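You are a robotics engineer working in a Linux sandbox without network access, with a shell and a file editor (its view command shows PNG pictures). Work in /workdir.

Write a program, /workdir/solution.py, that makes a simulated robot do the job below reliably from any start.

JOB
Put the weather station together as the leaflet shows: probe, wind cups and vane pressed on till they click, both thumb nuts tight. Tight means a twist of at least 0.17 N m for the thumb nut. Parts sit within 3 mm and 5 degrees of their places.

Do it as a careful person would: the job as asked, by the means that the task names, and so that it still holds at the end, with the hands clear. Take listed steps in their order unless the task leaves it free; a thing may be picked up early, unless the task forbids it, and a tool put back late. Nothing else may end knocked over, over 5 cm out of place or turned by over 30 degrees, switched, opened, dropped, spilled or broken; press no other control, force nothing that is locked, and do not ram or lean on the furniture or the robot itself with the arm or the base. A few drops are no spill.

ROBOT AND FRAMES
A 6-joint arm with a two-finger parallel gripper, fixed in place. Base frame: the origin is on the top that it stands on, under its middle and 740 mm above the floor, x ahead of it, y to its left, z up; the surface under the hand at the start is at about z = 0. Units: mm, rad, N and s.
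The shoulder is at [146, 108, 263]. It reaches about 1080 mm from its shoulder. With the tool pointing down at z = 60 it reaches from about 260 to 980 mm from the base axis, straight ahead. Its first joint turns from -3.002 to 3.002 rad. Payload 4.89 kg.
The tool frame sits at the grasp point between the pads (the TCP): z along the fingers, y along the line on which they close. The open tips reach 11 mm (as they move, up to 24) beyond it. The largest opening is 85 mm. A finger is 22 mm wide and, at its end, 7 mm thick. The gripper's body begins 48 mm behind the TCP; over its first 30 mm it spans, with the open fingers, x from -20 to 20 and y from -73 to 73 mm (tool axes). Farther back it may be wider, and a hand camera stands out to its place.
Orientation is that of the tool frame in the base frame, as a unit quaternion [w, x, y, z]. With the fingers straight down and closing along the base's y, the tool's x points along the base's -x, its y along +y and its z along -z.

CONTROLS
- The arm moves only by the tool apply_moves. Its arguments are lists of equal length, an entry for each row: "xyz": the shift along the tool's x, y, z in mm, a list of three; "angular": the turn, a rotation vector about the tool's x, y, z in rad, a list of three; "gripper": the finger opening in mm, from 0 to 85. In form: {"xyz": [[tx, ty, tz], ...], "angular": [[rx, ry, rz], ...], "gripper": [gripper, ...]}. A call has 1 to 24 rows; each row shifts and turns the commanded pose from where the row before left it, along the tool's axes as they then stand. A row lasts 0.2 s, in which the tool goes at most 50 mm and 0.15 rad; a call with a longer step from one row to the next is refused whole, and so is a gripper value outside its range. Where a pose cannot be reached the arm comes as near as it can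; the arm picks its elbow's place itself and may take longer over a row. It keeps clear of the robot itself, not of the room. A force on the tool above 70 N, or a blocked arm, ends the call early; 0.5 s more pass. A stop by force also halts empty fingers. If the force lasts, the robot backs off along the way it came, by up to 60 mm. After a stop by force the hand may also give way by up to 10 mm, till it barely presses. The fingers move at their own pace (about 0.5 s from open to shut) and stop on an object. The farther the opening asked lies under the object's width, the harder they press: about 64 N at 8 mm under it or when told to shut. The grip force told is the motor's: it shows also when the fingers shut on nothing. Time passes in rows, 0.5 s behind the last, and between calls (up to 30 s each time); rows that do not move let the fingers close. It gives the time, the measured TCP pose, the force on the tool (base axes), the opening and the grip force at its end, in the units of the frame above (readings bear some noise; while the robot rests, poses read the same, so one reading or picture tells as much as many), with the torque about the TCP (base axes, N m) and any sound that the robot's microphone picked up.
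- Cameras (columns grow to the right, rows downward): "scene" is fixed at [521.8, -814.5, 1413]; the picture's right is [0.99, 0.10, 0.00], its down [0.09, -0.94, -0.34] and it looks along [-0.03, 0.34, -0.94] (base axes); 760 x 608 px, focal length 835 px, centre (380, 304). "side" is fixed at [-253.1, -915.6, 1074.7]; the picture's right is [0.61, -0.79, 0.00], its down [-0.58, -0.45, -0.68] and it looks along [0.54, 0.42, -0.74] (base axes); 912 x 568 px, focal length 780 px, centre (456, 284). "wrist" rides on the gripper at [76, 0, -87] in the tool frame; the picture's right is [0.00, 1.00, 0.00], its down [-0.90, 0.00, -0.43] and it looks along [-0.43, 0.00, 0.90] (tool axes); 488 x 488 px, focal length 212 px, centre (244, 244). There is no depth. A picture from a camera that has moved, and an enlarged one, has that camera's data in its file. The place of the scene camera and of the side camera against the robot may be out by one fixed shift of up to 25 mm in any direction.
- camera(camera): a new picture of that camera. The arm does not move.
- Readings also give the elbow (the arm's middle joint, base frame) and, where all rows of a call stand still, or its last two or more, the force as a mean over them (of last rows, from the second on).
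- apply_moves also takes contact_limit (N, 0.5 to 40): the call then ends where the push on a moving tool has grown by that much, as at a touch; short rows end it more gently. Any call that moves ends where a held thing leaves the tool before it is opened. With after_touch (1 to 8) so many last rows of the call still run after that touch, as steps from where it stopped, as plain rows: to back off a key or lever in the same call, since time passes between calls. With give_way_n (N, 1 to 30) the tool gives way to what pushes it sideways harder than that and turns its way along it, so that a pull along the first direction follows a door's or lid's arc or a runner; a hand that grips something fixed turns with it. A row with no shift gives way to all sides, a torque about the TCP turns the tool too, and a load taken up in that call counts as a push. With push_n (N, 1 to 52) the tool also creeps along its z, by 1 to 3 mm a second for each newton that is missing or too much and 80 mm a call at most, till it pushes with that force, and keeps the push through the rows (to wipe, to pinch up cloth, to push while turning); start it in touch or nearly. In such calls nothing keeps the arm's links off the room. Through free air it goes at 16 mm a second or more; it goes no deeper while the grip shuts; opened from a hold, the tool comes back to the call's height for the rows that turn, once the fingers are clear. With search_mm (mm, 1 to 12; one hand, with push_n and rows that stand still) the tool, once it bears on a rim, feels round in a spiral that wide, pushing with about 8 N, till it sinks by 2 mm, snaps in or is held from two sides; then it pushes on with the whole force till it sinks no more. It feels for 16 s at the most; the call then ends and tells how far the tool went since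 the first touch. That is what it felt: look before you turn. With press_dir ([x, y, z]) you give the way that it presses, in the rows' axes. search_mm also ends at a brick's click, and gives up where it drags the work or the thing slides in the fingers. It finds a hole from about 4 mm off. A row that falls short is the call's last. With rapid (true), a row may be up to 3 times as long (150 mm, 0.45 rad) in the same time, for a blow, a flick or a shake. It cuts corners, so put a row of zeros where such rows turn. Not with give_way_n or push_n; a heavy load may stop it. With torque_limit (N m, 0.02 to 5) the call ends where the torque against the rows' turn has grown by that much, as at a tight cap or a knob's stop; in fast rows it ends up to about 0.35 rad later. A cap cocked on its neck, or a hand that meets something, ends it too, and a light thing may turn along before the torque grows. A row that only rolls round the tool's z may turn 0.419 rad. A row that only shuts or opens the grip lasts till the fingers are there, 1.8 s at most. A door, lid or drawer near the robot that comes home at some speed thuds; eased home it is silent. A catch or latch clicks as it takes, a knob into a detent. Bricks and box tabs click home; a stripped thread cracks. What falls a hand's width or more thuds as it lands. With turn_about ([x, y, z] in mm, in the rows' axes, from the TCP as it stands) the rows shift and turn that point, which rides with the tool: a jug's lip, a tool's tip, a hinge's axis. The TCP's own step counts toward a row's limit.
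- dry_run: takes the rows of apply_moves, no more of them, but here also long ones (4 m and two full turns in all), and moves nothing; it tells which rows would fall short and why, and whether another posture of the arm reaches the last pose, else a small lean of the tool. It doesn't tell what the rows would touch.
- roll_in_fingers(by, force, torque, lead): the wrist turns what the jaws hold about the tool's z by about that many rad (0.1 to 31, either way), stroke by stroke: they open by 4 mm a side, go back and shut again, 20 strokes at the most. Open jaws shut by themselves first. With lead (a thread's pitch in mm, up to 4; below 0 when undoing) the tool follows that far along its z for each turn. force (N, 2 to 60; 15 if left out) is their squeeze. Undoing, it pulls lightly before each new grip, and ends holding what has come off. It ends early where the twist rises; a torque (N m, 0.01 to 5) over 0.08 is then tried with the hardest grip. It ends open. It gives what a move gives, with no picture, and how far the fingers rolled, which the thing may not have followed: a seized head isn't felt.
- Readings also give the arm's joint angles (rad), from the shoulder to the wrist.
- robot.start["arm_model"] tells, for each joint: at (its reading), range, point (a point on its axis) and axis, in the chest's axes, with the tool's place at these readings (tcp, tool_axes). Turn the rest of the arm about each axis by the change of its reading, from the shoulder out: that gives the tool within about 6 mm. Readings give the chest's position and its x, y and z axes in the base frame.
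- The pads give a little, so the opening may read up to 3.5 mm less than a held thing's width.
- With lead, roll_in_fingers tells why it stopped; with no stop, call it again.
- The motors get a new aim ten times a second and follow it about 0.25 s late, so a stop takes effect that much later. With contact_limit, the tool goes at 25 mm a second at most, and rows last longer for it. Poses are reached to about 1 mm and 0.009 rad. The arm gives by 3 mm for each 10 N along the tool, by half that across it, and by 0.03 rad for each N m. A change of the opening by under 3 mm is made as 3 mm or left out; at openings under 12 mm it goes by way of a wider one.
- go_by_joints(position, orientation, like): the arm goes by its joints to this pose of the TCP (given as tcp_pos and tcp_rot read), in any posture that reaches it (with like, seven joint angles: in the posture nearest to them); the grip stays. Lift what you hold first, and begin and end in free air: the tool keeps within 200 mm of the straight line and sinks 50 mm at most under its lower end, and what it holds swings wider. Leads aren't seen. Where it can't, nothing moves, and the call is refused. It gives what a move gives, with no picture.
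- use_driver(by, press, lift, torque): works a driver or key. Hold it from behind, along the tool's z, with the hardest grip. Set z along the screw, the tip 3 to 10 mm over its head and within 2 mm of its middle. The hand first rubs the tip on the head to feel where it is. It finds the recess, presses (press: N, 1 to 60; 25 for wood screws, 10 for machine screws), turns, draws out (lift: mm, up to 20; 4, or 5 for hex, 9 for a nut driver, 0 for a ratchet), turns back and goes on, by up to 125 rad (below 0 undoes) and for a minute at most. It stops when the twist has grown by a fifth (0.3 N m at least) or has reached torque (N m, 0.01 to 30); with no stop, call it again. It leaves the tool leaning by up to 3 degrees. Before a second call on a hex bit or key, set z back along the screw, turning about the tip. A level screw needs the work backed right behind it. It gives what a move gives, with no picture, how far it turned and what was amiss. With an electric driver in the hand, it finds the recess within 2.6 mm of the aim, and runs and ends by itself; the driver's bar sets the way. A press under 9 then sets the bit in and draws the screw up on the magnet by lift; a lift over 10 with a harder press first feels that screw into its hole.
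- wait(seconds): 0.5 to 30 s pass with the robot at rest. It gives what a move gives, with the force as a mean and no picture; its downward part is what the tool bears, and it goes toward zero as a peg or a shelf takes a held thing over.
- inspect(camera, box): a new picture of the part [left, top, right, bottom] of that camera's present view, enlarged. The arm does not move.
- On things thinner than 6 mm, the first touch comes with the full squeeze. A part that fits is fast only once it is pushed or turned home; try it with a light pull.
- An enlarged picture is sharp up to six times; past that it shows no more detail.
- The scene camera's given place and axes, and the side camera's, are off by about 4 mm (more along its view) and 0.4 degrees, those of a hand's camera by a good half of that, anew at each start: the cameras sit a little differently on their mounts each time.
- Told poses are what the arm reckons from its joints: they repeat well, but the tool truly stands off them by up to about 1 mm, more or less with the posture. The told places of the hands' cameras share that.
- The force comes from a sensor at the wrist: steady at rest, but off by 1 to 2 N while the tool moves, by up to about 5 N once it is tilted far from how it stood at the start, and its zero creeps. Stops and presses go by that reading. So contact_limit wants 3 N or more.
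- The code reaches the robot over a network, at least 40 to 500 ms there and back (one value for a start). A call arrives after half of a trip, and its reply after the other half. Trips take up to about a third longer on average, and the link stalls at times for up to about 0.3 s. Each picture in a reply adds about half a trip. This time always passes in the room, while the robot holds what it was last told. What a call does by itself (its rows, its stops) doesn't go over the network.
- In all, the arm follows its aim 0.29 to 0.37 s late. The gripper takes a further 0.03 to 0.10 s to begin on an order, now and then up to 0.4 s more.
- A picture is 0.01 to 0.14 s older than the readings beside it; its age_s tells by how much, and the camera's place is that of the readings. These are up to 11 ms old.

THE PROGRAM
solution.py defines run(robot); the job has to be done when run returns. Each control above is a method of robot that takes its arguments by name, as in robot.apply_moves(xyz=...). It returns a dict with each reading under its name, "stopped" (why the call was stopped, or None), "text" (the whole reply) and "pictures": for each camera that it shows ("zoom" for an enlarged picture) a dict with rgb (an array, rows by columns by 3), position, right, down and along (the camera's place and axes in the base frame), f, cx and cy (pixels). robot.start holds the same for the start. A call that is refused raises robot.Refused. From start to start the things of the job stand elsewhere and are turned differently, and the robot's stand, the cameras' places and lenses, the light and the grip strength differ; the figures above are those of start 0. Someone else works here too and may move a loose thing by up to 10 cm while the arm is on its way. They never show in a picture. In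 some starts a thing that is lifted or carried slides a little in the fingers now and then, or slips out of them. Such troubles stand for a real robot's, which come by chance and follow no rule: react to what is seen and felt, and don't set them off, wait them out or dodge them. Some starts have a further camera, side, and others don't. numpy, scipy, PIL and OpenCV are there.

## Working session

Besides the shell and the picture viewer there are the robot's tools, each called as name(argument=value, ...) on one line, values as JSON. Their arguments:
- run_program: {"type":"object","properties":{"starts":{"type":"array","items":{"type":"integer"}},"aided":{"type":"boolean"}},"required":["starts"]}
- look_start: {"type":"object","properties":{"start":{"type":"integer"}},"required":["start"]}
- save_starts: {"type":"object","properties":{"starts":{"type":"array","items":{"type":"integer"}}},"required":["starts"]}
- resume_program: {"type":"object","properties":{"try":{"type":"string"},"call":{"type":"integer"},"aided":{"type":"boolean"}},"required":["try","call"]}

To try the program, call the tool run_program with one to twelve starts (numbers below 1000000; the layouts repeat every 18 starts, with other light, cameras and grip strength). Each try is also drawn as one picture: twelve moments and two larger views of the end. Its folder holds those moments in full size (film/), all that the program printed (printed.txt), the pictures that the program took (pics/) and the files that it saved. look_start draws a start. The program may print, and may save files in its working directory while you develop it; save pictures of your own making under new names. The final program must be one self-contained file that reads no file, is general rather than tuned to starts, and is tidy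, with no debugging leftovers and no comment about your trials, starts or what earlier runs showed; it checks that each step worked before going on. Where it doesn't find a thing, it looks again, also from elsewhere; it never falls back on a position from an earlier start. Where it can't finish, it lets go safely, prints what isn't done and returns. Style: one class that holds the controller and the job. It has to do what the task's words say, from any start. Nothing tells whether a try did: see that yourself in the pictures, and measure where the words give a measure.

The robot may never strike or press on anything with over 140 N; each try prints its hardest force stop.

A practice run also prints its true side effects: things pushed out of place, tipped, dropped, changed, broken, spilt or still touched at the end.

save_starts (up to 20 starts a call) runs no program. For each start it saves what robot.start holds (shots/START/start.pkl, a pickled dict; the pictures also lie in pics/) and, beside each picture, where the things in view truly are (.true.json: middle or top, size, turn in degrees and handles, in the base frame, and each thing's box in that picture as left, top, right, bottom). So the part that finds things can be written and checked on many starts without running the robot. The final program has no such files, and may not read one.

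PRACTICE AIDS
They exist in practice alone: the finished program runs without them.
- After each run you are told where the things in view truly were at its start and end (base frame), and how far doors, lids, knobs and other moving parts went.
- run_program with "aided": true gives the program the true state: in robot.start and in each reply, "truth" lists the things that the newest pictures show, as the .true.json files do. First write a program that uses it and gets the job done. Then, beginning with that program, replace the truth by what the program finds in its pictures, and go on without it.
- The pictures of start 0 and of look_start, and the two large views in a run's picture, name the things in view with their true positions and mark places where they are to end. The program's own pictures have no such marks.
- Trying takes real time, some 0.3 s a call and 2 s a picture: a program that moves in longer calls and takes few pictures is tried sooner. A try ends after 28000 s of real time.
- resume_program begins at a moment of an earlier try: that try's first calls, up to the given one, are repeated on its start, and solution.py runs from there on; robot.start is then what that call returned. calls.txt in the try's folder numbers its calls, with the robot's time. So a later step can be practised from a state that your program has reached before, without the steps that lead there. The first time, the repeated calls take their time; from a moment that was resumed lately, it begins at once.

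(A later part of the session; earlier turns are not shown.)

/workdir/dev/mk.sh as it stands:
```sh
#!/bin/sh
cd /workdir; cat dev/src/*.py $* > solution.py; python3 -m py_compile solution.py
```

```bash
cd /workdir; sed -n 401,730p dev/src/60_ctrl.py
```

```text
        self.register_overview(rough)
        if not self.leaflet_measured:
            self.leaflet = self.find_leaflet(self.overview, self.station)
        self.update_things(self.overview, middle_of(self.station), WORK_RADIUS)
        return True

    def prepare(self):
        self.send(raised(self.tool, max(0, SAFE_HEIGHT - self.tool[2, 3])))
        self.clear_shoulder()
        if not any(self.take_stock() for _ in range(3)):
            raise RuntimeError("the station could not be measured")

    def sight(self, kind, point):
        """Looks round a point on the table or on the station; returns the nearest loose thing of this kind, if any."""
        aloft = point[2] > ALOFT
        if not self.look_down_at(point + Z * 8, 270, self.built() if point[2] < BEAM_TOP / 2 else []):
            return None
        self.set_fingers(WIDE_OPEN)
        view = self.look()
        if aloft:
            self.things = [thing for thing in self.things if foot_of(thing)[2] < ALOFT]
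            found = detect(view, [kind], point, 75, fallen=kind, floor=point[2])
            found = [self.perched(thing, view) for thing in found]
        else:
            found = [thing for thing in self.update_things(view, point, 190) if thing.kind == kind]
        for thing in sorted(filter(None, found), key=lambda thing: norm(middle_of(thing) - point)):
            if aloft or kind == self.fallen:
                if self.measure_fallen(thing):
                    self.things += [thing] if aloft else []
                    return thing
            else:
                views = [self.look_closely(thing)]
                if any(self.measure(thing, views, slack) for slack in (3, 6)):
                    return thing
        return None

    def stack_top(self):
        return max([DECK] + [part.frame[2, 3] + (PLATE_HEIGHT + PARTS[part.kind].top) / 2
                             for part in self.fitted if part.kind in ("plate", "lid")])

    def perches(self):
        """Points on the station round which a falling thing may come to lie."""
        on_beam, on_foot = [(x, 0, BEAM_TOP) for x in (-60, 45, 150)], [(0, y, FOOT_TOP) for y in (-44, 44)]
        return list(carry(self.station.frame, [(0, 0, self.stack_top()), *on_beam, *on_foot]))

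    def perched(self, thing, view):
        """The thing moved along the line of sight onto the level of the station that bears it loosely, if any."""
        eye, middle, foot = view.frame[:3, 3], middle_of(thing), foot_of(thing)
        for level in sorted((self.stack_top(), POST_TOP + PIN_REST, RING_TOP, BEAM_TOP, FOOT_TOP), reverse=True):
            shift = (eye - middle) * (self.table() + level - foot[2]) / (eye - middle)[2]
            beneath = np.array([[*(foot + shift - 2 * Z), PARTS[thing.kind].radius / 4]])
            if clearance(beneath, shape_of(*self.built())) < 0:
                loose = all(norm(middle + shift - middle_of(part)) > 8 for part in self.built()[1:])
                return altered(thing, frame=pose(shift) @ thing.frame) if loose else None
        return None

    def note_fall(self, thing):
        """Notes that a thing has fallen from this pose, and where to look for it first."""
        point, self.fallen = middle_of(thing), thing.kind
        perches = [perch for perch in self.perches()
                   if norm((perch - point)[:2]) < 110 and BEAM_TOP / 2 < perch[2] < point[2]]
        self.leads = [*perches, point * (1, 1, 0)]

    def bare_table(self, point, radius):
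        """What share of a ring round a point the scene camera has shown as bare table."""
        pixels = project(self.overview, point + COMPASS * radius).astype(int)
        pixels = pixels[in_picture(self.overview, pixels)]
        return self.overview.bare[pixels[:, 1], pixels[:, 0]].sum() / len(COMPASS)

    def places_for(self, kind):
        """The points round which to look for a loose thing: where it fell, where it was seen, then everywhere."""
        while self.leads:
            yield self.leads.pop(0)
        for again in (False, True):
            if again:
                self.update_things(self.survey(), middle_of(self.station), WORK_RADIUS)
            guesses = [thing for thing in self.things if thing.kind == kind]
            yield from map(foot_of, sorted(guesses, key=lambda thing: remoteness(middle_of(thing)) / 10 - thing.score))
        yield from carry(self.station.frame, [X * (SPEED_X - 16), X * (VANE_X + 16)])
        yield from self.perches()
        round_about = carry(self.station.frame, list(product((40, -200, 280, -440, 520), (-130, 130), [0])))
        yield from (spot for spot in round_about if self.bare_table(spot, 90) > .3)

    def find(self, kind):
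        """A loose thing of this kind, measured closely."""
        for point in self.places_for(kind):
            if thing := self.sight(kind, point):
                if kind == self.fallen == "funnel":
                    self.find_mouth(thing)
                return thing
        raise RuntimeError(f"no loose {kind} is to be seen")

    # ------------------------------------------------------------ taking things

    def plan(self, thing, targets, rise):
        """The best way to take a thing and bring it down, from `rise` above, to one of these (pose, cost) targets."""
        width, solids = PARTS[thing.kind].width, self.obstacles(without=thing)
        beside = solids + shape_of(thing)

        @by_pose
        def unease(tool):
            return strain(joints_for(tool)) + self.wariness(tool)

        @by_pose
        def taking(tool):
            path = [joints_for(backed(tool, distance)) for distance in (0, 15, 30, APPROACH)]
            return min((crowding(self.room(path, width + spare, beside)) + cost + strain(path[-1]), width + spare)
                       for spare, cost in ((18, 0), (10, .3)))

        @by_pose
        def setting(tool):
            path = [joints_for(backed(tool, distance)) for distance in (20, APPROACH)]
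            path += [joints_for(raised(tool, height)) for height in np.arange(0, rise + 55, 10)]
            return crowding(min(self.room(path, width + spare, solids) for spare in (0, 10))) + strain(path[-1])

        frames, costs, options = np.array([frame for frame, _ in targets]), np.array([cost for _, cost in targets]), []
        floor = foot_of(thing)[2] + 1 if foot_of(thing)[2] > ALOFT else self.table()
        for tool, pick_cost in grasps(thing, floor, firm=rise > 0) if targets else ():
            ends = frames @ inverse(thing.frame) @ tool
            slants = np.arccos(np.clip(-ends[:, 2, 2], -1, 1))
            totals = costs + pick_cost + unease(tool) + 3 * slants ** 2 + .5 * (ends[:, 2, 0] > .3)
            possible = np.flatnonzero((slants < MOST_SLANT) & (totals < 50))
            options += [(totals[k], tool, ends[k], frames[k]) for k in possible]
        best, least = None, 50
        for cost, tool, end, target in sorted(options, key=lambda option: option[0]):
            if cost > least - .1:
                break
            if (cost := cost + taking(tool)[0]) < least and (cost := cost + unease(end)) < least:
                if (cost := cost + setting(end)) < least:
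                    best = SimpleNamespace(grasp=inverse(thing.frame) @ tool, opening=taking(tool)[1], target=target)
                    least = cost
        return best

    def pick(self, thing, plan):
        """Takes the thing as planned, lifts it a little and measures how it sits in the fingers."""
        model = PARTS[thing.kind]
        self.set_fingers(plan.opening)
        if not self.travel(backed(thing.frame @ plan.grasp, APPROACH)):
            self.mishaps.append(thing.frame @ plan.grasp)
            raise RuntimeError(f"there is no free way to the {thing.kind}")
        if not self.measure(thing, [self.look_closely(thing)], 1.5):
            raise RuntimeError(f"the {thing.kind} is no longer where it was")
        goal = thing.frame @ plan.grasp
        self.send(backed(goal, 22))
        self.send(backed(goal, 4), contact_limit=6)
        if apart(self.tool, goal) < 7:
            self.settle(backed(goal, 3), .5)
            self.send(goal, contact_limit=6)
        if apart(self.tool, goal) > 2.5:
            self.send(backed(goal, APPROACH))
            raise RuntimeError(f"the fingers met something on their way to the {thing.kind}")
        self.set_fingers(model.width - 7)
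        if not -4 < self.width - model.width < 2:
            self.set_fingers(plan.opening)
            self.send(backed(goal, APPROACH))
            raise RuntimeError(f"the fingers did not close on the {thing.kind}")
        self.things = [other for other in self.things if other is not thing]
        self.overview.bare |= cv2.dilate(outline(self.overview, thing).astype(np.uint8), np.ones((9, 9))) > 0
        self.held = thing_at(thing.kind, inverse(self.tool) @ thing.frame, 0)
        self.held.frame[1, 3] -= carry(self.held.frame, Z * model.pinch)[1]
        floor = foot_of(thing)[2]
        self.send(raised(self.tool, ROD_TOP + 2 - floor if floor > ALOFT else 2), contact_limit=10)
        self.send(backed(self.tool, APPROACH))
        self.measure_held()

    def measure_held(self):
        """Measures how the held thing sits in the fingers, searching more widely where it seems to have slid down."""
        model, known = PARTS[self.held.kind], self.held.frame
        if self.width < model.width - 4.5:
            raise RuntimeError(SLIPPED)
        view = self.look_closely(self.held_thing())
        view.hiders = view.hiders + shape_of(*self.built())
        pivot = pose(carry(known, Z * model.pinch))

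        def refit(start, slack, freedom=1.):
            spread = freedom * np.array([slack, .3, slack / 2, .01, slack / 40, slack / 120])
            values, share = fit_edges([view], model.shape,
                                      lambda v, seen: (self.tool @ nudged(start, pivot, v), seen.frame), spread, slack)
            frame = nudged(start, pivot, values)
            climb = carry(self.tool @ (frame - known), Z * model.pinch)[2]
            return thing_at(self.held.kind, frame, share - .1 * max(0, climb - 1))

        best = refit(known, 1.8)
        if self.held.score:
            unmoved = refit(known, 1, FIXED)
            best = unmoved if unmoved.score > best.score - .12 else best
        if best.score < .55:
            slid = max((refit(nudged(known, pivot, (x, 0, z, 0, tilt, 0)), 4)
                        for x, z, tilt in product((-5, 0, 5), (0, 6), (-.2, 0, .2))), key=lambda found: found.score)
            best = slid if slid.score > best.score + .2 else best
        if best.score < CONVINCING:
            raise RuntimeError(f"the {self.held.kind} does not sit in the fingers as it should")
        self.held = best

    def drag(self, thing):
        """Slides a thing toward open table with the shut fingers pressed on its top; tells whether it did."""
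        solids, body = self.obstacles(without=thing), dots(thing)
        middle = np.append(middle_of(thing)[:2], body[:, 2].max())
        beside_bore = thing.frame[:3, 1] * 22 * (thing.kind == "plate")
        shifts = []
        for far, turn in product((70, 130), np.arange(16) * PI / 8):
            shift = (self.station.frame @ spin(Z, turn))[:3, 0] * far
            gaps = [clearance(moved(pose(shift * share), body), solids) for share in np.linspace(0, 1, 7)]
            if min(gaps) > min(3, gaps[0] - 1):
                shifts.append((remoteness(middle + shift) - gaps[-1] / 40, shift))
        self.set_fingers(0)
        for _, shift in sorted(shifts, key=lambda each: each[0])[:8]:
            def free(goal):
                path = [joints_for(pose(shift * share - Z * 25) @ goal) for share in np.linspace(0, 1, 7)]
                return self.room(path, 0, solids) > 2 and max(map(strain, path)) < 99

            spot = middle + beside_bore * np.sign(beside_bore @ shift)
            if self.travel_to_any(((raised(tool, 25), cost) for tool, cost in fingertip_poses(spot)), free):
                deepest = raised(self.tool, -25 - min(np.ptp(body[:, 2]), PLATE_HEIGHT + 1))
                if not (self.measure(thing, [self.look_closely(thing)], 3) and self.send(deepest, contact_limit=3)):
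                    raise RuntimeError(f"the {thing.kind} is no longer where it was")
                self.send(*(pose(shift * k / 12) @ self.tool for k in range(1, 13)),
                          push_n=5, press_dir=(-self.tool[2, :3]).tolist())
                thing.frame = pose(shift) @ thing.frame
                self.send(raised(self.tool, 40))
                return True
        return False

    def slide(self, thing, grips, opening, shift):
        """Takes a big thing by one of these grips and slides it along the table."""
        solids = self.obstacles()

        def free(goal):
            return self.room([joints_for(backed(goal, -depth)) for depth in range(0, 91, 15)], opening, solids) > 3

        self.set_fingers(opening)
        if not self.travel_to_any(((backed(grip, 90), k / 20) for k, grip in enumerate(grips)), free):
            raise RuntimeError(f"the fingers cannot get at the {thing.kind}")
        above = self.tool
        if self.send(backed(above, -90), contact_limit=6):
            self.send(above)
            raise RuntimeError(f"the fingers met something on their way to the {thing.kind}")
        self.set_fingers(0)
        self.send(*(pose(shift * k / 12) @ self.tool for k in range(1, 13)))
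        thing.frame = pose(shift) @ thing.frame
        self.set_fingers(opening)
        self.send(backed(self.tool, 90))

    def can_slide_station(self, shift):
        """Whether the station can go this way without coming up against anything."""
        solids = STAND + shape_of(*self.things, *([self.leaflet] if self.leaflet else []))
        gaps = [clearance(moved(pose(shift * share), dots(self.station)), solids) for share in np.linspace(0, 1, 6)]
        return min(gaps) > min(2, gaps[0] - 2) and gaps[-1] > 2

    def slide_station(self, shift):
        """Takes the station by its beam and slides it along the table."""
        opening = BEAM_WIDTH + 16
        grips = [self.station.frame @ pose((along, 0, 34 + tip_reach(opening)), Z * turn) @ spin(Y, lean) @ DOWN
                 for lean, along, turn in product((0, .25, -.25), (-60, 42.5, 145), (0, PI))]
        self.slide(self.station, grips, opening, shift)
        self.station_shift = self.station_shift + shift
        self.relocate_station(slid=True)

    def uncover(self, thing):
        """Slides the station a little away from a thing that lies under or beside it; tells whether it did."""
        footprint = dots(thing) * (1, 1, 0, 0)
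        column = np.vstack([footprint + (0, 0, height, 0) for height in (FOOT_TOP, BEAM_TOP, POST_TOP)])

        def gain(shift):
            gaps = [clearance(moved(pose(-shift * times), column), shape_of(*self.built())) for times in range(3)]
            return gaps[1] + gaps[2] - 2 * gaps[0]

        ways = [sign * STATION_SHIFT * axis for axis, sign in product(self.station.frame[:3, :2].T, (1, -1))]
        for shift in sorted(ways, key=gain, reverse=True) if foot_of(thing)[2] < ALOFT else ():
            near_home = norm(self.station_shift + shift) < 3.5 * STATION_SHIFT
            if gain(shift) > 10 and near_home and self.can_slide_station(shift):
                self.slide_station(shift)
                return True
        return False

    def set_free(self, thing):
        """Slides the station from a thing and the thing into the open, by turns, as either may be of no use."""
        self.station_first = not self.station_first
        means = (self.uncover, self.drag) if self.station_first else (self.drag, self.uncover)
        if not any(way(thing) for way in means):
            raise RuntimeError(f"the fingers cannot get at the {thing.kind}")

    def make_way(self, step, thing):
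        """Slides the leaflet aside, for the time being, if it keeps the arm from a thing; tells whether it did."""
        known = self.leaflet
        for far in (50, 90) if known else ():
            self.leaflet = shifted = altered(known, frame=pose(aside(known) * far) @ known.frame)
            helps = (self.plan(thing, self.seats(step), step.rise)
                     or self.plan(thing, self.resting_places(thing.kind), 0))
            self.leaflet = known
            if helps and clearance(dots(self.station), shape_of(shifted)) > 5:
                self.slide_leaflet(shifted.frame[:3, 3])
                return True
        return False

    def holding_at(self, frame):
        """The tool pose that puts the held thing in this pose."""
        return frame @ inverse(self.held.frame)

    def let_go(self):
        """Opens the fingers and draws them back; returns the thing where it was left."""
        thing, self.held = self.held_thing(), None
        self.set_fingers(PARTS[thing.kind].width + 10)
        self.send(backed(self.tool, APPROACH))
        return thing

    def parking(self, kind, rests):
        """These (pose, cost) ways to lie, taken to places on bare table in easy reach and turned every way."""
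        model, solids, spots, chosen = PARTS[kind], self.obstacles(), [], []
        for x, y in product(range(-480, 570, 40), range(-240, 250, 40)):
            spot = carry(self.station.frame, (x, y, 0))
            if remoteness(spot) < 2.5 and self.bare_table(spot, model.radius + 25) > .9:
                gap = clearance(balls(spot, spot + Z * 60, model.radius + 30, 3), solids)
                spots.append((remoteness(spot) + norm(spot - self.tool[:3, 3]) / 400 - gap / 15 + 3, x, y, gap))
        for cost, x, y, gap in sorted(spots):
            spot = self.station.frame @ pose((x, y, 0))
            if gap > -10 and len(chosen) < 9 and all(apart(spot, other) > 75 for _, other in chosen):
                chosen.append((cost, spot))
        return [(spot @ spin(Z, turn) @ centred(model, rest), cost + extra)
                for (cost, spot), (rest, extra), turn in product(chosen, rests, np.arange(12) * PI / 6)]

    def resting_places(self, kind, righted=False):
        """The poses in which a thing may be left on the table to be taken anew, with a cost for each."""
        return self.parking(kind, ways_to_lie(PARTS[kind], kind == self.fallen, righted))

    def put_down(self, step):
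        """Lays the held thing on the table, if possible so that it can be taken on from there, else as it is held."""
        model, solids, righted = PARTS[step.kind], self.obstacles(), self.resting_places(step.kind, righted=True)

        def over(places):
```

```bash
cd /workdir; sed -n 731,1030p dev/src/60_ctrl.py
```

```text
            return [(raised(tool, 25), cost + 3 * (PI - lean_of(tool)) ** 2) for frame, cost in places
                    if PI - lean_of(tool := self.holding_at(frame)) < MOST_SLANT]

        def roomy(goal):
            path = [joints_for(raised(goal, -25)), joints_for(backed(goal, 25))]
            return self.room(path, self.width + 10, solids) > -.5

        def handy(goal):
            thing = thing_at(step.kind, raised(goal, -25) @ self.held.frame)
            if not roomy(goal):
                return False
            if lean_of(thing.frame) > 2:
                return self.plan(thing, righted, 0)
            return abs(lean_of(thing.frame) - LEANING) < .1 or self.plan(thing, self.seats(step), step.rise)

        goals = over(self.resting_places(step.kind))
        if not (self.travel_to_any(goals, handy) or self.travel_to_any(goals, roomy)):
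            self.fallen = step.kind
            as_held = [(grounded(model, self.held_thing().frame, drop), drop / 2) for drop in (0, 10, 25)]
            if not self.travel_to_any(over(self.parking(step.kind, as_held)), roomy):
                raise RuntimeError(f"there is nowhere to put the {step.kind} down")
        self.send(raised(self.tool, -29), contact_limit=4)
        self.things.append(thing_at(step.kind, grounded(model, self.let_go().frame, self.table())))

    # ------------------------------------------------------------ fitting things

    def seats(self, step):
        """The poses in which a part may be set on its place, with a cost for each; the vane may be turned later."""
        period = PARTS[step.kind].period
        turns = np.arange(0, 2 * PI - .01, period if 0 < period < 2 * PI else PI / 6)
        return [(self.station.frame @ step.seat @ spin(Z, turn), 2 * (period == 2 * PI and turn > 0)) for turn in turns]

    def check_station(self, step, seat):
        """Measures the station afresh round a place, from where the held thing passes on its way there."""
        hover = self.holding_at(raised(self.station.frame @ seat, step.rise + 25))
        mark = step.seat[:3, 3] + Z * step.rise

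        def merit(tool):
            hiders = placed(tool, hand_shape(self.width) + shape_of(self.held)) + shape_of(*self.built()[1:])
            seen = visible_edges(altered(self.lenses["wrist"], frame=tool @ self.mount, hiders=hiders),
                                 PARTS["station"].shape, self.station.frame)
            detour = norm((tool - self.tool)[:2, 3]) + norm((hover - tool)[:2, 3])
            weights = seen.scale * np.exp(-norm(seen.points - mark) / 40 - detour / 80)
            return weights.sum() * unit(seen.eye - mark)[2] ** 4

        vantages = [pose(shift) @ hover for shift in (0 * X, *COMPASS[::2] * 40, *COMPASS[1::2] * 80 + Z * 20)]
        points = mark + np.array(list(product((-50, 50), (-45, 45), (-30, 0))))
        for vantage in islice(filter(self.travel, sorted(vantages, key=merit, reverse=True)), 2):
            if self.measure(self.station, [self.look("wrist", carry(self.station.frame, points))], 2.5, turning=False):
                return
        raise RuntimeError("the station is not to be seen where it was")

    def set_on(self, step, seat):
        """Lowers the held thing onto its place by touch; where it catches at the entry, tries round about."""
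        for attempt, offset in enumerate(((0, 0), (0, 0), (1, 0), (-1, 0), (0, 1), (0, -1), (2, 0), (-2, 0))):
            if attempt < 2:
                self.check_station(step, seat)
            sideways = unit(self.holding_at(self.station.frame @ seat)[:3, 1] * (1, 1, 0))
            frame = pose(.9 * (offset[0] * np.cross(sideways, Z) + offset[1] * sideways)) @ self.station.frame @ seat
            if not self.travel(self.holding_at(raised(frame, step.rise + 15))):
                self.mishaps.append(self.holding_at(frame))
                raise RuntimeError(f"there is no free way to the place of the {step.name}")
            self.measure_held()
            above = self.holding_at(raised(frame, step.rise + 3))
            if not self.send(above, contact_limit=5):
                self.settle(above)
                stop = step.rest - 1.5 if step.fastening == "click" else -4
                self.send(raised(self.tool, stop - step.rise - 3), contact_limit=7)
            if (inverse(frame) @ self.held_thing().frame)[2, 3] < step.rest + 2:
                return
            self.send(raised(above, 12), contact_limit=15)
        raise RuntimeError(f"the {step.name} would not go on")

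    @staticmethod
    def turned_off(step, frame):
        """Whether a part that is to be pressed home points the wrong way in this pose on the station."""
        period = PARTS[step.kind].period
        return step.fastening == "click" and period > 0 and abs(wrap(yaw_of(frame), period)) > .045

    def push_down(self, step, sideways=0 * X):
        """Pushes a part down in small steps, along a line `sideways` off the tool; tells whether it clicked."""
        self.clicked, start, unloaded, ordered = False, self.tool, self.force, 0 * X
        with suppress(RuntimeError):
            while not (self.clicked or ordered[2] < -36 or norm(self.force - unloaded) > PRESS_FORCE
                       or (start - self.tool)[2, 3] > step.rest + 4):
                shift = (sideways * (ordered[2] < -3) + (start - self.tool)[:3, 3]) * (1, 1, 0) - 2 * Z
                ordered = ordered + shift
                self.send(*[pose(shift) @ self.tool] * 2)
            self.send(*[pose(sideways + (self.tool - start)[2, 3] * Z - ordered) @ self.tool] * 2)
        return self.clicked

    def leave_on(self, step, seat, home=False):
        """Records that a part now rests on the station, or has been pressed home there."""
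        part = thing_at(step.kind, raised(seat, 0 if home else step.rest))
        self.fitted.append(altered(part, fast=home or not step.fastening, tries=0))

    def bring(self, step, thing):
        """Takes a part to its place and leaves it there; where it lies awkwardly, only moves it somewhere better."""
        if plan := self.plan(thing, self.seats(step), step.rise):
            seat = inverse(self.station.frame) @ plan.target
            self.pick(thing, plan)
            self.set_on(step, seat)
            self.leave_on(step, seat, home=step.kind == "probe" and self.push_down(step))
            self.let_go()
        elif plan := self.plan(thing, self.resting_places(thing.kind), 0):
            self.pick(thing, plan)
            self.put_down(step)
        elif not self.make_way(step, thing):
            self.set_free(thing)

    def check_part(self, step):
        """Looks at the part last set on the station and notes how it is turned; forgets it if it is not there."""
        turns = {"probe": SOCKET_PLAY, "wheel": PIN_PLAY, "vane": PIN_PLAY}.get(step.kind, [0 * X])
        for distance in (190, 230, 170):
            thing = self.built()[-1]
            starts = [(thing.frame @ pose(turn=turn), 0) for turn in turns]
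            if self.look_down_at(middle_of(thing), distance) and self.measure_among(
                    thing, [self.look_closely(thing)], starts, 1.2 if step.kind == "probe" else 2):
                record = self.fitted[-1]
                record.frame = record.frame @ spin(Z, yaw_of(inverse(self.station.frame @ record.frame) @ thing.frame))
                return thing
            self.mishaps.append(self.tool)
        self.fitted.pop()
        self.note_fall(thing)
        raise RuntimeError(f"the {thing.kind} is not on the station")

    def hover_over(self, step, height, opening):
        """Takes the upright hand to a part's place, with the tips of these fingers `height` above its seat."""
        goal = self.station.frame @ step.seat @ pose(Z * (height + tip_reach(opening)))
        self.set_fingers(opening)
        if not self.travel_to_any((goal @ spin(Z, turn) @ pose(Z * 25) @ DOWN, 0) for turn in np.arange(12) * PI / 6):
            raise RuntimeError(f"there is no free way to the {step.name}")
        goal = goal @ spin(Z, yaw_of(inverse(goal) @ self.tool @ DOWN)) @ DOWN
        if self.send(goal, contact_limit=6):
            raise RuntimeError(f"the fingers met something above the {step.name}")
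        self.settle(goal)
        return goal

    def feel_top(self, step):
        """Touches a part's top with the shut fingers and tells how far it stands off its seat."""
        margin = step.rest + 6
        above = self.hover_over(step, PARTS[step.kind].top + margin, 0)
        self.send(backed(above, -margin - 4), contact_limit=3)
        return margin - apart(self.tool, above)

    def press_home(self, step, thing):
        """Presses on a part with the shut fingers until it clicks, drawing its top back on the way if it leans."""
        if self.feel_top(step) < -2.5:
            self.fitted.pop()
            self.note_fall(thing)
            raise RuntimeError(f"the {step.name} is not on the station")
        clicked = self.push_down(step, -thing.frame[:3, 2] * (1, 1, 0) * PARTS[step.kind].top)
        self.send(raised(self.tool, 12))
        if not clicked and self.feel_top(step) > step.rest / 2:
            raise RuntimeError(f"the {step.name} did not click")
        self.send(backed(self.tool, 25))

    def tighten(self, step):
        """Runs the nut down its rod until the twist reaches the torque, and feels that it is seated."""
        opening, height = PARTS["nut"].width + 10, self.fitted[-1].frame[2, 3] - step.seat[2, 3]
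        above = self.hover_over(step, 24, opening)
        for _ in range(4):
            goal = backed(above, max(height + 3.5, 5) - 24)
            if self.send(pose(goal[:3, 3] - self.tool[:3, 3]) @ self.tool, contact_limit=6):
                raise RuntimeError(f"the fingers met something at the {step.name}")
            self.settle(pose(goal[:3, 3] - self.tool[:3, 3]) @ self.tool)
            reply = self.note(self.robot.roll_in_fingers(by=31 if height > 3 else 16, force=15, torque=NUT_TORQUE,
                                                         lead=THREAD_PITCH))
            height -= reply["fingers rolled"] / (2 * PI) * THREAD_PITCH
            if reply["stopped"]:
                break
        self.send(backed(self.tool, APPROACH))
        height = self.feel_top(step)
        self.send(backed(self.tool, 25))
        self.fitted[-1].frame = raised(step.seat, max(height, 0))
        if "torque" not in str(reply["stopped"]) or height > 1.5:
            raise RuntimeError(f"the {step.name} did not come tight")

    # ------------------------------------------------------------ the job

    def relocate_station(self, slid=False):
        """Measures the station anew if it has been slid or does not stand where it stood."""
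        if not self.look_down_at(middle_of(self.station), 400):
            raise RuntimeError("there is no free way to the station")
        seen, known = altered(self.station), self.station.frame
        view, posts = self.look(), [X * SPEED_X, X * VANE_X]
        if self.measure(seen, [view], 4) and not slid and norm(carry(seen.frame - known, posts)).max() < 4:
            return
        found = detect(view, ["station"], middle_of(seen), 200, lambda frame: frame[:3, 0] @ known[:3, 0] > .5)
        starts = [seen.frame, *(raised(each.frame, known[2, 3]) for each in found[:1])]
        if not self.measure_among(self.station, [view], [(start, 0) for start in starts], 6):
            self.station.frame = known
        self.calibrate()

    def recover(self, step):
        """Gets the hand clear and empty, and makes sure of where the station is."""
        self.send(*[self.tool] * 3)
        if self.held and self.width < PARTS[self.held.kind].width - 4.5:
            lost, self.held = self.held_thing(), None
            self.note_fall(lost)
            place = inverse(self.station.frame @ step.seat) @ lost.frame
            if norm(place[:2, 3]) < 4 and len(self.fitted) == self.done:
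                self.leave_on(step, step.seat @ spin(Z, yaw_of(place)))
        if not self.held:
            self.set_fingers(min(WIDE_OPEN, self.width + 6))
            self.send(backed(self.tool, 25), contact_limit=20)
        self.send(raised(self.tool, np.clip(190 - self.tool[2, 3], 0, 110)), contact_limit=20)
        self.relocate_station()
        if self.held:
            self.put_down(step)

    def advance(self, step):
        """Does what is next for a step of the leaflet; tells whether the step is now seen to be done."""
        if len(self.fitted) == self.done:
            if not self.leaflet_measured:
                self.check_leaflet()
            self.bring(step, self.find(step.kind))
            return False
        thing, record = self.check_part(step), self.fitted[-1]
        if step.kind == self.fallen == "funnel":
            self.find_mouth(thing)
        if lean_of(thing.frame) > 2 or (self.turned_off(step, record.frame) and not record.fast):
            self.fitted.pop()
            self.things.append(thing)
            self.bring(step, thing)
        elif not record.fast or lean_of(thing.frame) > MOST_LEAN[min(record.tries, 2)]:
            record.tries += 1
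            if step.fastening == "click":
                self.press_home(step, thing)
            else:
                self.tighten(step)
            record.frame, record.fast = raised(record.frame, (step.seat - record.frame)[2, 3]), True
        elif norm(self.station_shift) > STATION_SHIFT + 1 and self.can_slide_station(-self.station_shift):
            self.slide_station(-self.station_shift)
        else:
            return True
        return False

    def fit(self, step):
        """Carries out one step of the leaflet, in as many rounds as it takes."""
        self.mishaps, self.leads, self.station_first, errors, troubled = [], [], False, [], False
        for _ in range(30):
            try:
                if troubled:
                    self.recover(step)
                troubled = False
                if self.advance(step):
                    return
            except self.troubles as error:
                print(f"{step.name}: {error}")
                self.mishaps.append(self.tool)
                errors.append(str(error))
                troubled = True
                if errors.count(str(error)) > 3 and str(error) != SLIPPED:
                    break
        raise RuntimeError(f"the {step.name} could not be fitted")

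    def stand_down(self):
        """Sets down what the fingers hold on whatever is below it, and lifts the hand clear."""
        if self.held:
            self.send(raised(self.tool, -self.tool[2, 3]), contact_limit=4)
            self.let_go()
        self.send(raised(self.tool, max(0, 250 - self.tool[2, 3])), contact_limit=15)

    def put_leaflet_back(self):
        for _ in range(3):
            with suppress(*self.troubles):
                self.sparing_leaflet = False
                self.check_leaflet()
                self.sparing_leaflet = shoulder_gap(self.joints[:1], shape_of(self.leaflet)) > 0
                return self.slide_leaflet(self.leaflet_home)
        print("Not done: the leaflet is not back in its place.")

    def work(self):
        try:
            self.prepare()
            for step in STEPS[self.done:]:
                self.fit(step)
                self.done += 1
            print("The weather station is assembled.")
        except self.troubles as error:
            print(f"Stopped: {error}. Not done: {', '.join(step.name for step in STEPS[self.done:])}.")
        with suppress(*self.troubles):
            self.stand_down()
        if norm(self.station_shift) > STATION_SHIFT + 1:
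            print("Not done: the station is not back in its place.")
        if self.leaflet_home is not None:
            self.put_leaflet_back()


def run(robot):
    Assembler(robot).work()
```

```bash
cd /workdir; dev/mk.sh; wc solution.py; grep -n "truth\|open(\|pickle\|FAST" solution.py; cp solution.py dev/final_061.py
```

```text
  1960  12237 101120 solution.py
```

run_program(starts=[268,269,270,271,272,273,274,275,276,277])

```text
start 268: the program ran to its end; ended at 1087 s after 445 calls; force stops 0; side effects: none; picture: runs/061_start268/film.png
truly, at the start (base frame, mm): weather station base middle [497.0, 143.0, 66.0], turned 45.0 degrees; louver plate middle [281.0, 117.0, 8.0], turned 108.0 degrees; louver plate middle [419.0, -115.0, 8.0], turned -168.0 degrees; louver plate middle [264.0, -135.0, 8.0], turned 63.0 degrees; solar lid middle [225.0, -300.0, 9.0], turned 125.0 degrees; rain funnel middle [656.0, 372.0, 30.0], turned -129.0 degrees; temperature probe middle [424.0, 249.0, 8.0], turned 168.0 degrees; thumb nut middle [510.0, 323.0, 7.0], turned -4.0 degrees; thumb nut middle [508.0, 34.0, 7.0], turned -75.0 degrees; wind cup wheel middle [762.0, 296.0, 25.0], turned 157.0 degrees; wind vane middle [817.0, 483.0, 14.0], turned -33.0 degrees; probe holder middle [290.0, -7.0, 12.0], turned 45.0 degrees
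truly, at the end (base frame, mm): weather station base middle [496.0, 143.0, 66.0], turned 45.0 degrees; louver plate middle [466.0, 113.0, 96.0], turned 45.0 degrees; louver plate middle [466.0, 113.0, 64.0], turned -135.0 degrees; louver plate middle [467.0, 113.0, 80.0], turned 45.0 degrees; solar lid middle [466.0, 113.0, 113.0], turned -135.0 degrees; rain funnel middle [526.0, 173.0, 94.0], turned -84.0 degrees; temperature probe middle [466.0, 113.0, 80.0], turned 67.0 degrees; thumb nut middle [489.0, 91.0, 127.0], turned -103.0 degrees; thumb nut middle [443.0, 136.0, 127.0], turned -114.0 degrees; wind cup wheel middle [375.0, 39.0, 120.0], turned 165.0 degrees; wind vane middle [604.0, 251.0, 120.0], turned 44.0 degrees
The weather station is assembled.

start 269: the program ran to its end; ended at 1075 s after 491 calls; force stops 0; side effects: none; picture: runs/061_start269/film.png
truly, at the start (base frame, mm): weather station base middle [578.0, 155.0, 66.0], turned 50.0 degrees; louver plate middle [279.0, -91.0, 8.0], turned -52.0 degrees; louver plate middle [538.0, -57.0, 8.0], turned 119.0 degrees; louver plate middle [437.0, -167.0, 8.0], turned 147.0 degrees; solar lid middle [220.0, -235.0, 9.0], turned 141.0 degrees; rain funnel middle [789.0, 201.0, 30.0], turned 60.0 degrees; temperature probe middle [356.0, 73.0, 8.0], turned 115.0 degrees; thumb nut middle [453.0, 291.0, 7.0], turned 10.0 degrees; thumb nut middle [663.0, 96.0, 7.0], turned 41.0 degrees; wind cup wheel middle [870.0, 533.0, 25.0], turned -33.0 degrees; wind vane middle [811.0, 393.0, 14.0], turned 145.0 degrees; weather station leaflet middle [347.0, 410.0, 133.0], turned 50.0 degrees
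truly, at the end (base frame, mm): weather station base middle [577.0, 155.0, 66.0], turned 50.0 degrees; louver plate middle [550.0, 122.0, 96.0], turned 50.0 degrees; louver plate middle [551.0, 122.0, 80.0], turned 50.0 degrees; louver plate middle [550.0, 122.0, 64.0], turned -131.0 degrees; solar lid middle [551.0, 122.0, 113.0], turned -130.0 degrees; rain funnel middle [605.0, 187.0, 94.0], turned 80.0 degrees; temperature probe middle [550.0, 122.0, 80.0], turned -135.0 degrees; thumb nut middle [574.0, 102.0, 127.0], turned -78.0 degrees; thumb nut middle [525.0, 143.0, 127.0], turned 35.0 degrees; wind cup wheel middle [465.0, 41.0, 120.0], turned 170.0 degrees; wind vane middle [676.0, 271.0, 120.0], turned 50.0 degrees; weather station leaflet middle [347.0, 410.0, 133.0], turned 50.0 degrees
louver plate 1: the plate is no longer where it was
The weather station is assembled.

start 270: the program ran to its end; ended at 1149 s after 454 calls; force stops 0; side effects: none; picture: runs/061_start270/film.png
truly, at the start (base frame, mm): weather station base middle [503.0, -250.0, 66.0], turned 0.0 degrees; louver plate middle [368.0, -141.0, 8.0], turned 107.0 degrees; louver plate middle [238.0, -333.0, 8.0], turned 13.0 degrees; louver plate middle [126.0, -351.0, 8.0], turned 126.0 degrees; solar lid middle [338.0, -370.0, 9.0], turned 165.0 degrees; rain funnel middle [812.0, -251.0, 30.0], turned 124.0 degrees; temperature probe middle [96.0, -292.0, 8.0], turned -34.0 degrees; thumb nut middle [481.0, -134.0, 7.0], turned -12.0 degrees; thumb nut middle [575.0, -434.0, 7.0], turned -162.0 degrees; wind cup wheel middle [756.0, -392.0, 25.0], turned 178.0 degrees; wind vane middle [908.0, -117.0, 14.0], turned 15.0 degrees; weather station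 leaflet middle [553.0, 37.0, 133.0], turned -7.0 degrees
truly, at the end (base frame, mm): weather station base middle [502.0, -249.0, 66.0], turned 0.0 degrees; louver plate middle [460.0, -250.0, 96.0], turned 0.0 degrees; louver plate middle [459.0, -250.0, 64.0], turned 0.0 degrees; louver plate middle [460.0, -250.0, 80.0], turned 180.0 degrees; solar lid middle [460.0, -249.0, 113.0], turned 180.0 degrees; rain funnel middle [545.0, -250.0, 94.0], turned 131.0 degrees; temperature probe middle [460.0, -249.0, 80.0], turned -180.0 degrees; thumb nut middle [460.0, -217.0, 127.0], turned -64.0 degrees; thumb nut middle [460.0, -281.0, 127.0], turned 148.0 degrees; wind cup wheel middle [343.0, -261.0, 120.0], turned -120.0 degrees; wind vane middle [655.0, -250.0, 120.0], turned 0.0 degrees; weather station leaflet middle [553.0, 37.0, 133.0], turned -7.0 degrees
wind vane: it has slipped out of the fingers
The weather station is assembled.

start 271: the program ran to its end; ended at 1013 s after 429 calls; force stops 0; side effects: none; picture: runs/061_start271/film.png
truly, at the start (base frame, mm): weather station base middle [477.0, -229.0, 66.0], turned 175.0 degrees; louver plate middle [792.0, -264.0, 8.0], turned -87.0 degrees; louver plate middle [717.0, 28.0, 8.0], turned 122.0 degrees; louver plate middle [851.0, -12.0, 8.0], turned -25.0 degrees; solar lid middle [955.0, 16.0, 9.0], turned 11.0 degrees; rain funnel middle [363.0, -97.0, 30.0], turned -173.0 degrees; temperature probe middle [696.0, -183.0, 8.0], turned 147.0 degrees; thumb nut middle [618.0, 47.0, 7.0], turned 18.0 degrees; thumb nut middle [549.0, -53.0, 7.0], turned -97.0 degrees; wind cup wheel middle [368.0, 21.0, 25.0], turned 87.0 degrees; wind vane middle [185.0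, -307.0, 14.0], turned 77.0 degrees; weather station leaflet middle [517.0, -421.0, 133.0], turned -177.0 degrees
truly, at the end (base frame, mm): weather station base middle [476.0, -228.0, 66.0], turned 175.0 degrees; louver plate middle [519.0, -232.0, 96.0], turned 175.0 degrees; louver plate middle [518.0, -232.0, 64.0], turned -5.0 degrees; louver plate middle [518.0, -233.0, 80.0], turned 175.0 degrees; solar lid middle [518.0, -232.0, 113.0], turned -5.0 degrees; rain funnel middle [434.0, -225.0, 94.0], turned 121.0 degrees; temperature probe middle [518.0, -232.0, 80.0], turned 163.0 degrees; thumb nut middle [515.0, -264.0, 127.0], turned -99.0 degrees; thumb nut middle [521.0, -200.0, 127.0], turned 175.0 degrees; wind cup wheel middle [635.0, -231.0, 120.0], turned 55.0 degrees; wind vane middle [324.0, -215.0, 120.0], turned 174.0 degrees; weather station leaflet middle [517.0, -421.0, 133.0], turned -177.0 degrees
louver plate 1: it has slipped out of the fingers
The weather station is assembled.

start 272: the program ran to its end; ended at 1451 s after 602 calls; force stops 0; side effects: station nut on the floor; picture: runs/061_start272/film.png
truly, at the start (base frame, mm): weather station base middle [600.0, 122.0, 66.0], turned -136.0 degrees; louver plate middle [233.0, -118.0, 8.0], turned -47.0 degrees; louver plate middle [465.0, -98.0, 8.0], turned -110.0 degrees; louver plate middle [436.0, -232.0, 8.0], turned 8.0 degrees; solar lid middle [213.0, -297.0, 9.0], turned 15.0 degrees; rain funnel middle [571.0, 272.0, 30.0], turned -2.0 degrees; temperature probe middle [560.0, -70.0, 8.0], turned -99.0 degrees; thumb nut middle [438.0, 89.0, 7.0], turned -120.0 degrees; thumb nut middle [688.0, 37.0, 7.0], turned 0.0 degrees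; wind cup wheel middle [871.0, 290.0, 25.0], turned -53.0 degrees; wind vane middle [796.0, 480.0, 14.0], turned 171.0 degrees; weather station leaflet middle [380.0, 412.0, 133.0], turned 58.0 degrees
truly, at the end (base frame, mm): weather station base middle [599.0, 122.0, 66.0], turned -136.0 degrees; louver plate middle [629.0, 152.0, 80.0], turned -135.0 degrees; louver plate middle [629.0, 152.0, 64.0], turned -136.0 degrees; louver plate middle [629.0, 152.0, 96.0], turned 44.0 degrees; solar lid middle [629.0, 153.0, 113.0], turned 44.0 degrees; rain funnel middle [571.0, 272.0, 30.0], turned -2.0 degrees; temperature probe middle [629.0, 152.0, 80.0], turned -135.0 degrees; thumb nut middle [1077.0, 177.0, -728.0], turned -138.0 degrees; thumb nut middle [607.0, 175.0, 127.0], turned -61.0 degrees; wind cup wheel middle [871.0, 290.0, 25.0], turned -53.0 degrees; wind vane middle [796.0, 480.0, 14.0], turned 171.0 degrees; probe holder middle [361.0, -7.0, 12.0], turned 45.0 degrees
louver plate 2: the plate is no longer where it was
thumb nut 2: it has slipped out of the fingers
thumb nut 2: it has slipped out of the fingers
thumb nut 2: no loose nut is to be seen
thumb nut 2: no loose nut is to be seen
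thumb nut 2: no loose nut is to be seen
thumb nut 2: no loose nut is to be seen
Stopped: the thumb nut 2 could not be fitted. Not done: thumb nut 2, rain funnel, wind cups, wind vane.

start 273: the program ran to its end; ended at 1118 s after 447 calls; force stops 0; side effects: none; picture: runs/061_start273/film.png
truly, at the start (base frame, mm): weather station base middle [529.0, 215.0, 66.0], turned 20.0 degrees; louver plate middle [287.0, -71.0, 8.0], turned 46.0 degrees; louver plate middle [461.0, -73.0, 8.0], turned 38.0 degrees; louver plate middle [384.0, -210.0, 8.0], turned 4.0 degrees; solar lid middle [225.0, -228.0, 9.0], turned -132.0 degrees; rain funnel middle [827.0, 210.0, 30.0], turned -163.0 degrees; temperature probe middle [448.0, -145.0, 8.0], turned 143.0 degrees; thumb nut middle [650.0, 72.0, 7.0], turned -51.0 degrees; thumb nut middle [718.0, 121.0, 7.0], turned 9.0 degrees; wind cup wheel middle [826.0, 402.0, 25.0], turned 126.0 degrees; wind vane middle [617.0, 559.0, 14.0], turned -131.0 degrees; probe holder middle [361.0, -7.0, 12.0], turned 45.0 degrees; weather station leaflet middle [282.0, 339.0, 133.0], turned 42.0 degrees
truly, at the end (base frame, mm): weather station base middle [529.0, 215.0, 66.0], turned 20.0 degrees; louver plate middle [489.0, 200.0, 96.0], turned 20.0 degrees; louver plate middle [488.0, 200.0, 64.0], turned 20.0 degrees; louver plate middle [489.0, 200.0, 80.0], turned 20.0 degrees; solar lid middle [489.0, 200.0, 113.0], turned 21.0 degrees; rain funnel middle [569.0, 230.0, 94.0], turned -143.0 degrees; temperature probe middle [489.0, 200.0, 81.0], turned -3.0 degrees; thumb nut middle [478.0, 230.0, 127.0], turned -142.0 degrees; thumb nut middle [500.0, 170.0, 127.0], turned -81.0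 degrees; wind cup wheel middle [375.0, 171.0, 120.0], turned 140.0 degrees; wind vane middle [671.0, 268.0, 120.0], turned 20.0 degrees
The weather station is assembled.

start 274: the program ran to its end; ended at 1229 s after 463 calls; force stops 0; side effects: none; picture: runs/061_start274/film.png
truly, at the start (base frame, mm): weather station base middle [482.0, 88.0, 66.0], turned 46.0 degrees; louver plate middle [243.0, -151.0, 8.0], turned 62.0 degrees; louver plate middle [460.0, -122.0, 8.0], turned 172.0 degrees; louver plate middle [343.0, -274.0, 8.0], turned 45.0 degrees; solar lid middle [194.0, -318.0, 9.0], turned 58.0 degrees; rain funnel middle [660.0, 256.0, 30.0], turned 121.0 degrees; temperature probe middle [375.0, -234.0, 8.0], turned 33.0 degrees; thumb nut middle [798.0, 140.0, 7.0], turned -83.0 degrees; thumb nut middle [661.0, 122.0, 7.0], turned -137.0 degrees; wind cup wheel middle [856.0, 282.0, 25.0], turned 61.0 degrees; wind vane middle [677.0, 448.0, 14.0], turned 71.0 degrees; weather station leaflet middle [281.0, 309.0, 133.0], turned 45.0 degrees
truly, at the end (base frame, mm): weather station base middle [481.0, 89.0, 66.0], turned 46.0 degrees; louver plate middle [452.0, 58.0, 96.0], turned 46.0 degrees; louver plate middle [452.0, 58.0, 64.0], turned -134.0 degrees; louver plate middle [452.0, 58.0, 80.0], turned 46.0 degrees; solar lid middle [453.0, 58.0, 113.0], turned 46.0 degrees; rain funnel middle [511.0, 119.0, 94.0], turned 166.0 degrees; temperature probe middle [452.0, 58.0, 80.0], turned 46.0 degrees; thumb nut middle [429.0, 80.0, 127.0], turned -147.0 degrees; thumb nut middle [475.0, 36.0, 127.0], turned 161.0 degrees; wind cup wheel middle [385.0, -11.0, 120.0], turned 46.0 degrees; wind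 vane middle [587.0, 198.0, 120.0], turned 46.0 degrees; weather station leaflet middle [279.0, 306.0, 133.0], turned 44.0 degrees
The weather station is assembled.

start 275: the program ran to its end; ended at 1183 s after 519 calls; force stops 0; side effects: none; picture: runs/061_start275/film.png
truly, at the start (base frame, mm): weather station base middle [300.0, -397.0, 66.0], turned 90.0 degrees; louver plate middle [164.0, -668.0, 8.0], turned 147.0 degrees; louver plate middle [414.0, -645.0, 8.0], turned -16.0 degrees; louver plate middle [410.0, -799.0, 8.0], turned -174.0 degrees; solar lid middle [299.0, -815.0, 9.0], turned -85.0 degrees; rain funnel middle [156.0, -335.0, 30.0], turned 26.0 degrees; temperature probe middle [369.0, -925.0, 8.0], turned -65.0 degrees; thumb nut middle [472.0, -492.0, 7.0], turned 178.0 degrees; thumb nut middle [385.0, -321.0, 7.0], turned -115.0 degrees; wind cup wheel middle [467.0, -149.0, 25.0], turned 41.0 degrees; wind vane middle [330.0, -81.0, 14.0], turned -94.0 degrees; weather station leaflet middle [-42.0, -435.0, 133.0], turned 79.0 degrees; probe holder middle [260.0, -650.0, 12.0], turned 90.0 degrees
truly, at the end (base frame, mm): weather station base middle [300.0, -397.0, 66.0], turned 90.0 degrees; louver plate middle [301.0, -440.0, 64.0], turned -90.0 degrees; louver plate middle [301.0, -440.0, 96.0], turned 90.0 degrees; louver plate middle [301.0, -439.0, 80.0], turned -90.0 degrees; solar lid middle [300.0, -439.0, 113.0], turned -90.0 degrees; rain funnel middle [300.0, -355.0, 94.0], turned -4.0 degrees; temperature probe middle [300.0, -440.0, 80.0], turned -112.0 degrees; thumb nut middle [332.0, -440.0, 127.0], turned -130.0 degrees; thumb nut middle [268.0, -440.0, 127.0], turned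 -133.0 degrees; wind cup wheel middle [312.0, -556.0, 120.0], turned -30.0 degrees; wind vane middle [300.0, -245.0, 120.0], turned 90.0 degrees; weather station leaflet middle [-42.0, -435.0, 133.0], turned 79.0 degrees
probe: the probe is no longer where it was
The weather station is assembled.

start 276: the program ran to its end; ended at 996 s after 452 calls; force stops 0; side effects: none; picture: runs/061_start276/film.png
truly, at the start (base frame, mm): weather station base middle [318.0, -494.0, 66.0], turned 92.0 degrees; louver plate middle [356.0, -910.0, 8.0], turned -87.0 degrees; louver plate middle [171.0, -589.0, 8.0], turned -111.0 degrees; louver plate middle [374.0, -725.0, 8.0], turned 84.0 degrees; solar lid middle [213.0, -978.0, 9.0], turned -1.0 degrees; rain funnel middle [164.0, -456.0, 30.0], turned 142.0 degrees; temperature probe middle [391.0, -801.0, 8.0], turned -159.0 degrees; thumb nut middle [450.0, -318.0, 7.0], turned -178.0 degrees; thumb nut middle [405.0, -534.0, 7.0], turned 1.0 degrees; wind cup wheel middle [370.0, -214.0, 25.0], turned -109.0 degrees; wind vane middle [341.0, -70.0, 14.0], turned -22.0 degrees
truly, at the end (base frame, mm): weather station base middle [318.0, -493.0, 66.0], turned 92.0 degrees; louver plate middle [320.0, -536.0, 96.0], turned -88.0 degrees; louver plate middle [320.0, -536.0, 64.0], turned -88.0 degrees; louver plate middle [320.0, -536.0, 80.0], turned 92.0 degrees; solar lid middle [320.0, -536.0, 113.0], turned 92.0 degrees; rain funnel middle [317.0, -452.0, 94.0], turned 144.0 degrees; temperature probe middle [320.0, -536.0, 80.0], turned 91.0 degrees; thumb nut middle [288.0, -537.0, 127.0], turned -132.0 degrees; thumb nut middle [352.0, -535.0, 127.0], turned -7.0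 degrees; wind cup wheel middle [312.0, -653.0, 120.0], turned -148.0 degrees; wind vane middle [313.0, -341.0, 120.0], turned 91.0 degrees; weather station leaflet middle [-32.0, -446.0, 133.0], turned 94.0 degrees
The weather station is assembled.

start 277: the program ran to its end; ended at 1087 s after 470 calls; force stops 0; side effects: none; picture: runs/061_start277/film.png
truly, at the start (base frame, mm): weather station base middle [523.0, 185.0, 66.0], turned 46.0 degrees; louver plate middle [291.0, 126.0, 8.0], turned -46.0 degrees; louver plate middle [473.0, -52.0, 8.0], turned -37.0 degrees; louver plate middle [310.0, -126.0, 8.0], turned 51.0 degrees; solar lid middle [238.0, -234.0, 9.0], turned 142.0 degrees; rain funnel middle [488.0, 381.0, 30.0], turned -88.0 degrees; temperature probe middle [365.0, 220.0, 8.0], turned -78.0 degrees; thumb nut middle [514.0, 33.0, 7.0], turned -78.0 degrees; thumb nut middle [549.0, 70.0, 7.0], turned -147.0 degrees; wind cup wheel middle [670.0, 106.0, 25.0], turned -24.0 degrees; wind vane middle [865.0, 442.0, 14.0], turned -69.0 degrees; weather station leaflet middle [286.0, 438.0, 133.0], turned 40.0 degrees
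truly, at the end (base frame, mm): weather station base middle [523.0, 185.0, 66.0], turned 46.0 degrees; louver plate middle [494.0, 155.0, 80.0], turned -134.0 degrees; louver plate middle [494.0, 155.0, 64.0], turned -134.0 degrees; louver plate middle [494.0, 154.0, 96.0], turned 46.0 degrees; solar lid middle [494.0, 155.0, 113.0], turned -134.0 degrees; rain funnel middle [552.0, 216.0, 94.0], turned -162.0 degrees; temperature probe middle [493.0, 154.0, 81.0], turned -137.0 degrees; thumb nut middle [470.0, 177.0, 127.0], turned -180.0 degrees; thumb nut middle [516.0, 132.0, 127.0], turned 95.0 degrees; wind cup wheel middle [426.0, 85.0, 120.0], turned 46.0 degrees; wind vane middle [628.0, 295.0, 120.0], turned 46.0 degrees; weather station leaflet middle [286.0, 438.0, 133.0], turned 40.0 degrees
The weather station is assembled.
```

```bash
cd /workdir; ls runs/061_start272 runs/061_start272/film | head -40; ls runs/061_start272/pics | wc -l; grep -n -i "left the tool\|thud\|heard" runs/061_start272/calls.txt | cut -c1-250; sed -n 1,5p runs/061_start272/calls.txt | cut -c1-300
```

```text
runs/061_start272:
calls.txt
film
film.png
pics
printed.txt
solution.py

runs/061_start272/film:
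00_0s.png
01_46s.png
02_90s.png
03_149s.png
04_245s.png
05_340s.png
06_626s.png
07_876s.png
08_998s.png
09_1159s.png
10_1285s.png
11_1451s.png
368
1 1.1 s apply_moves
2 1.2 s camera
3 5.3 s camera
4 17.4 s apply_moves
5 17.4 s camera
```

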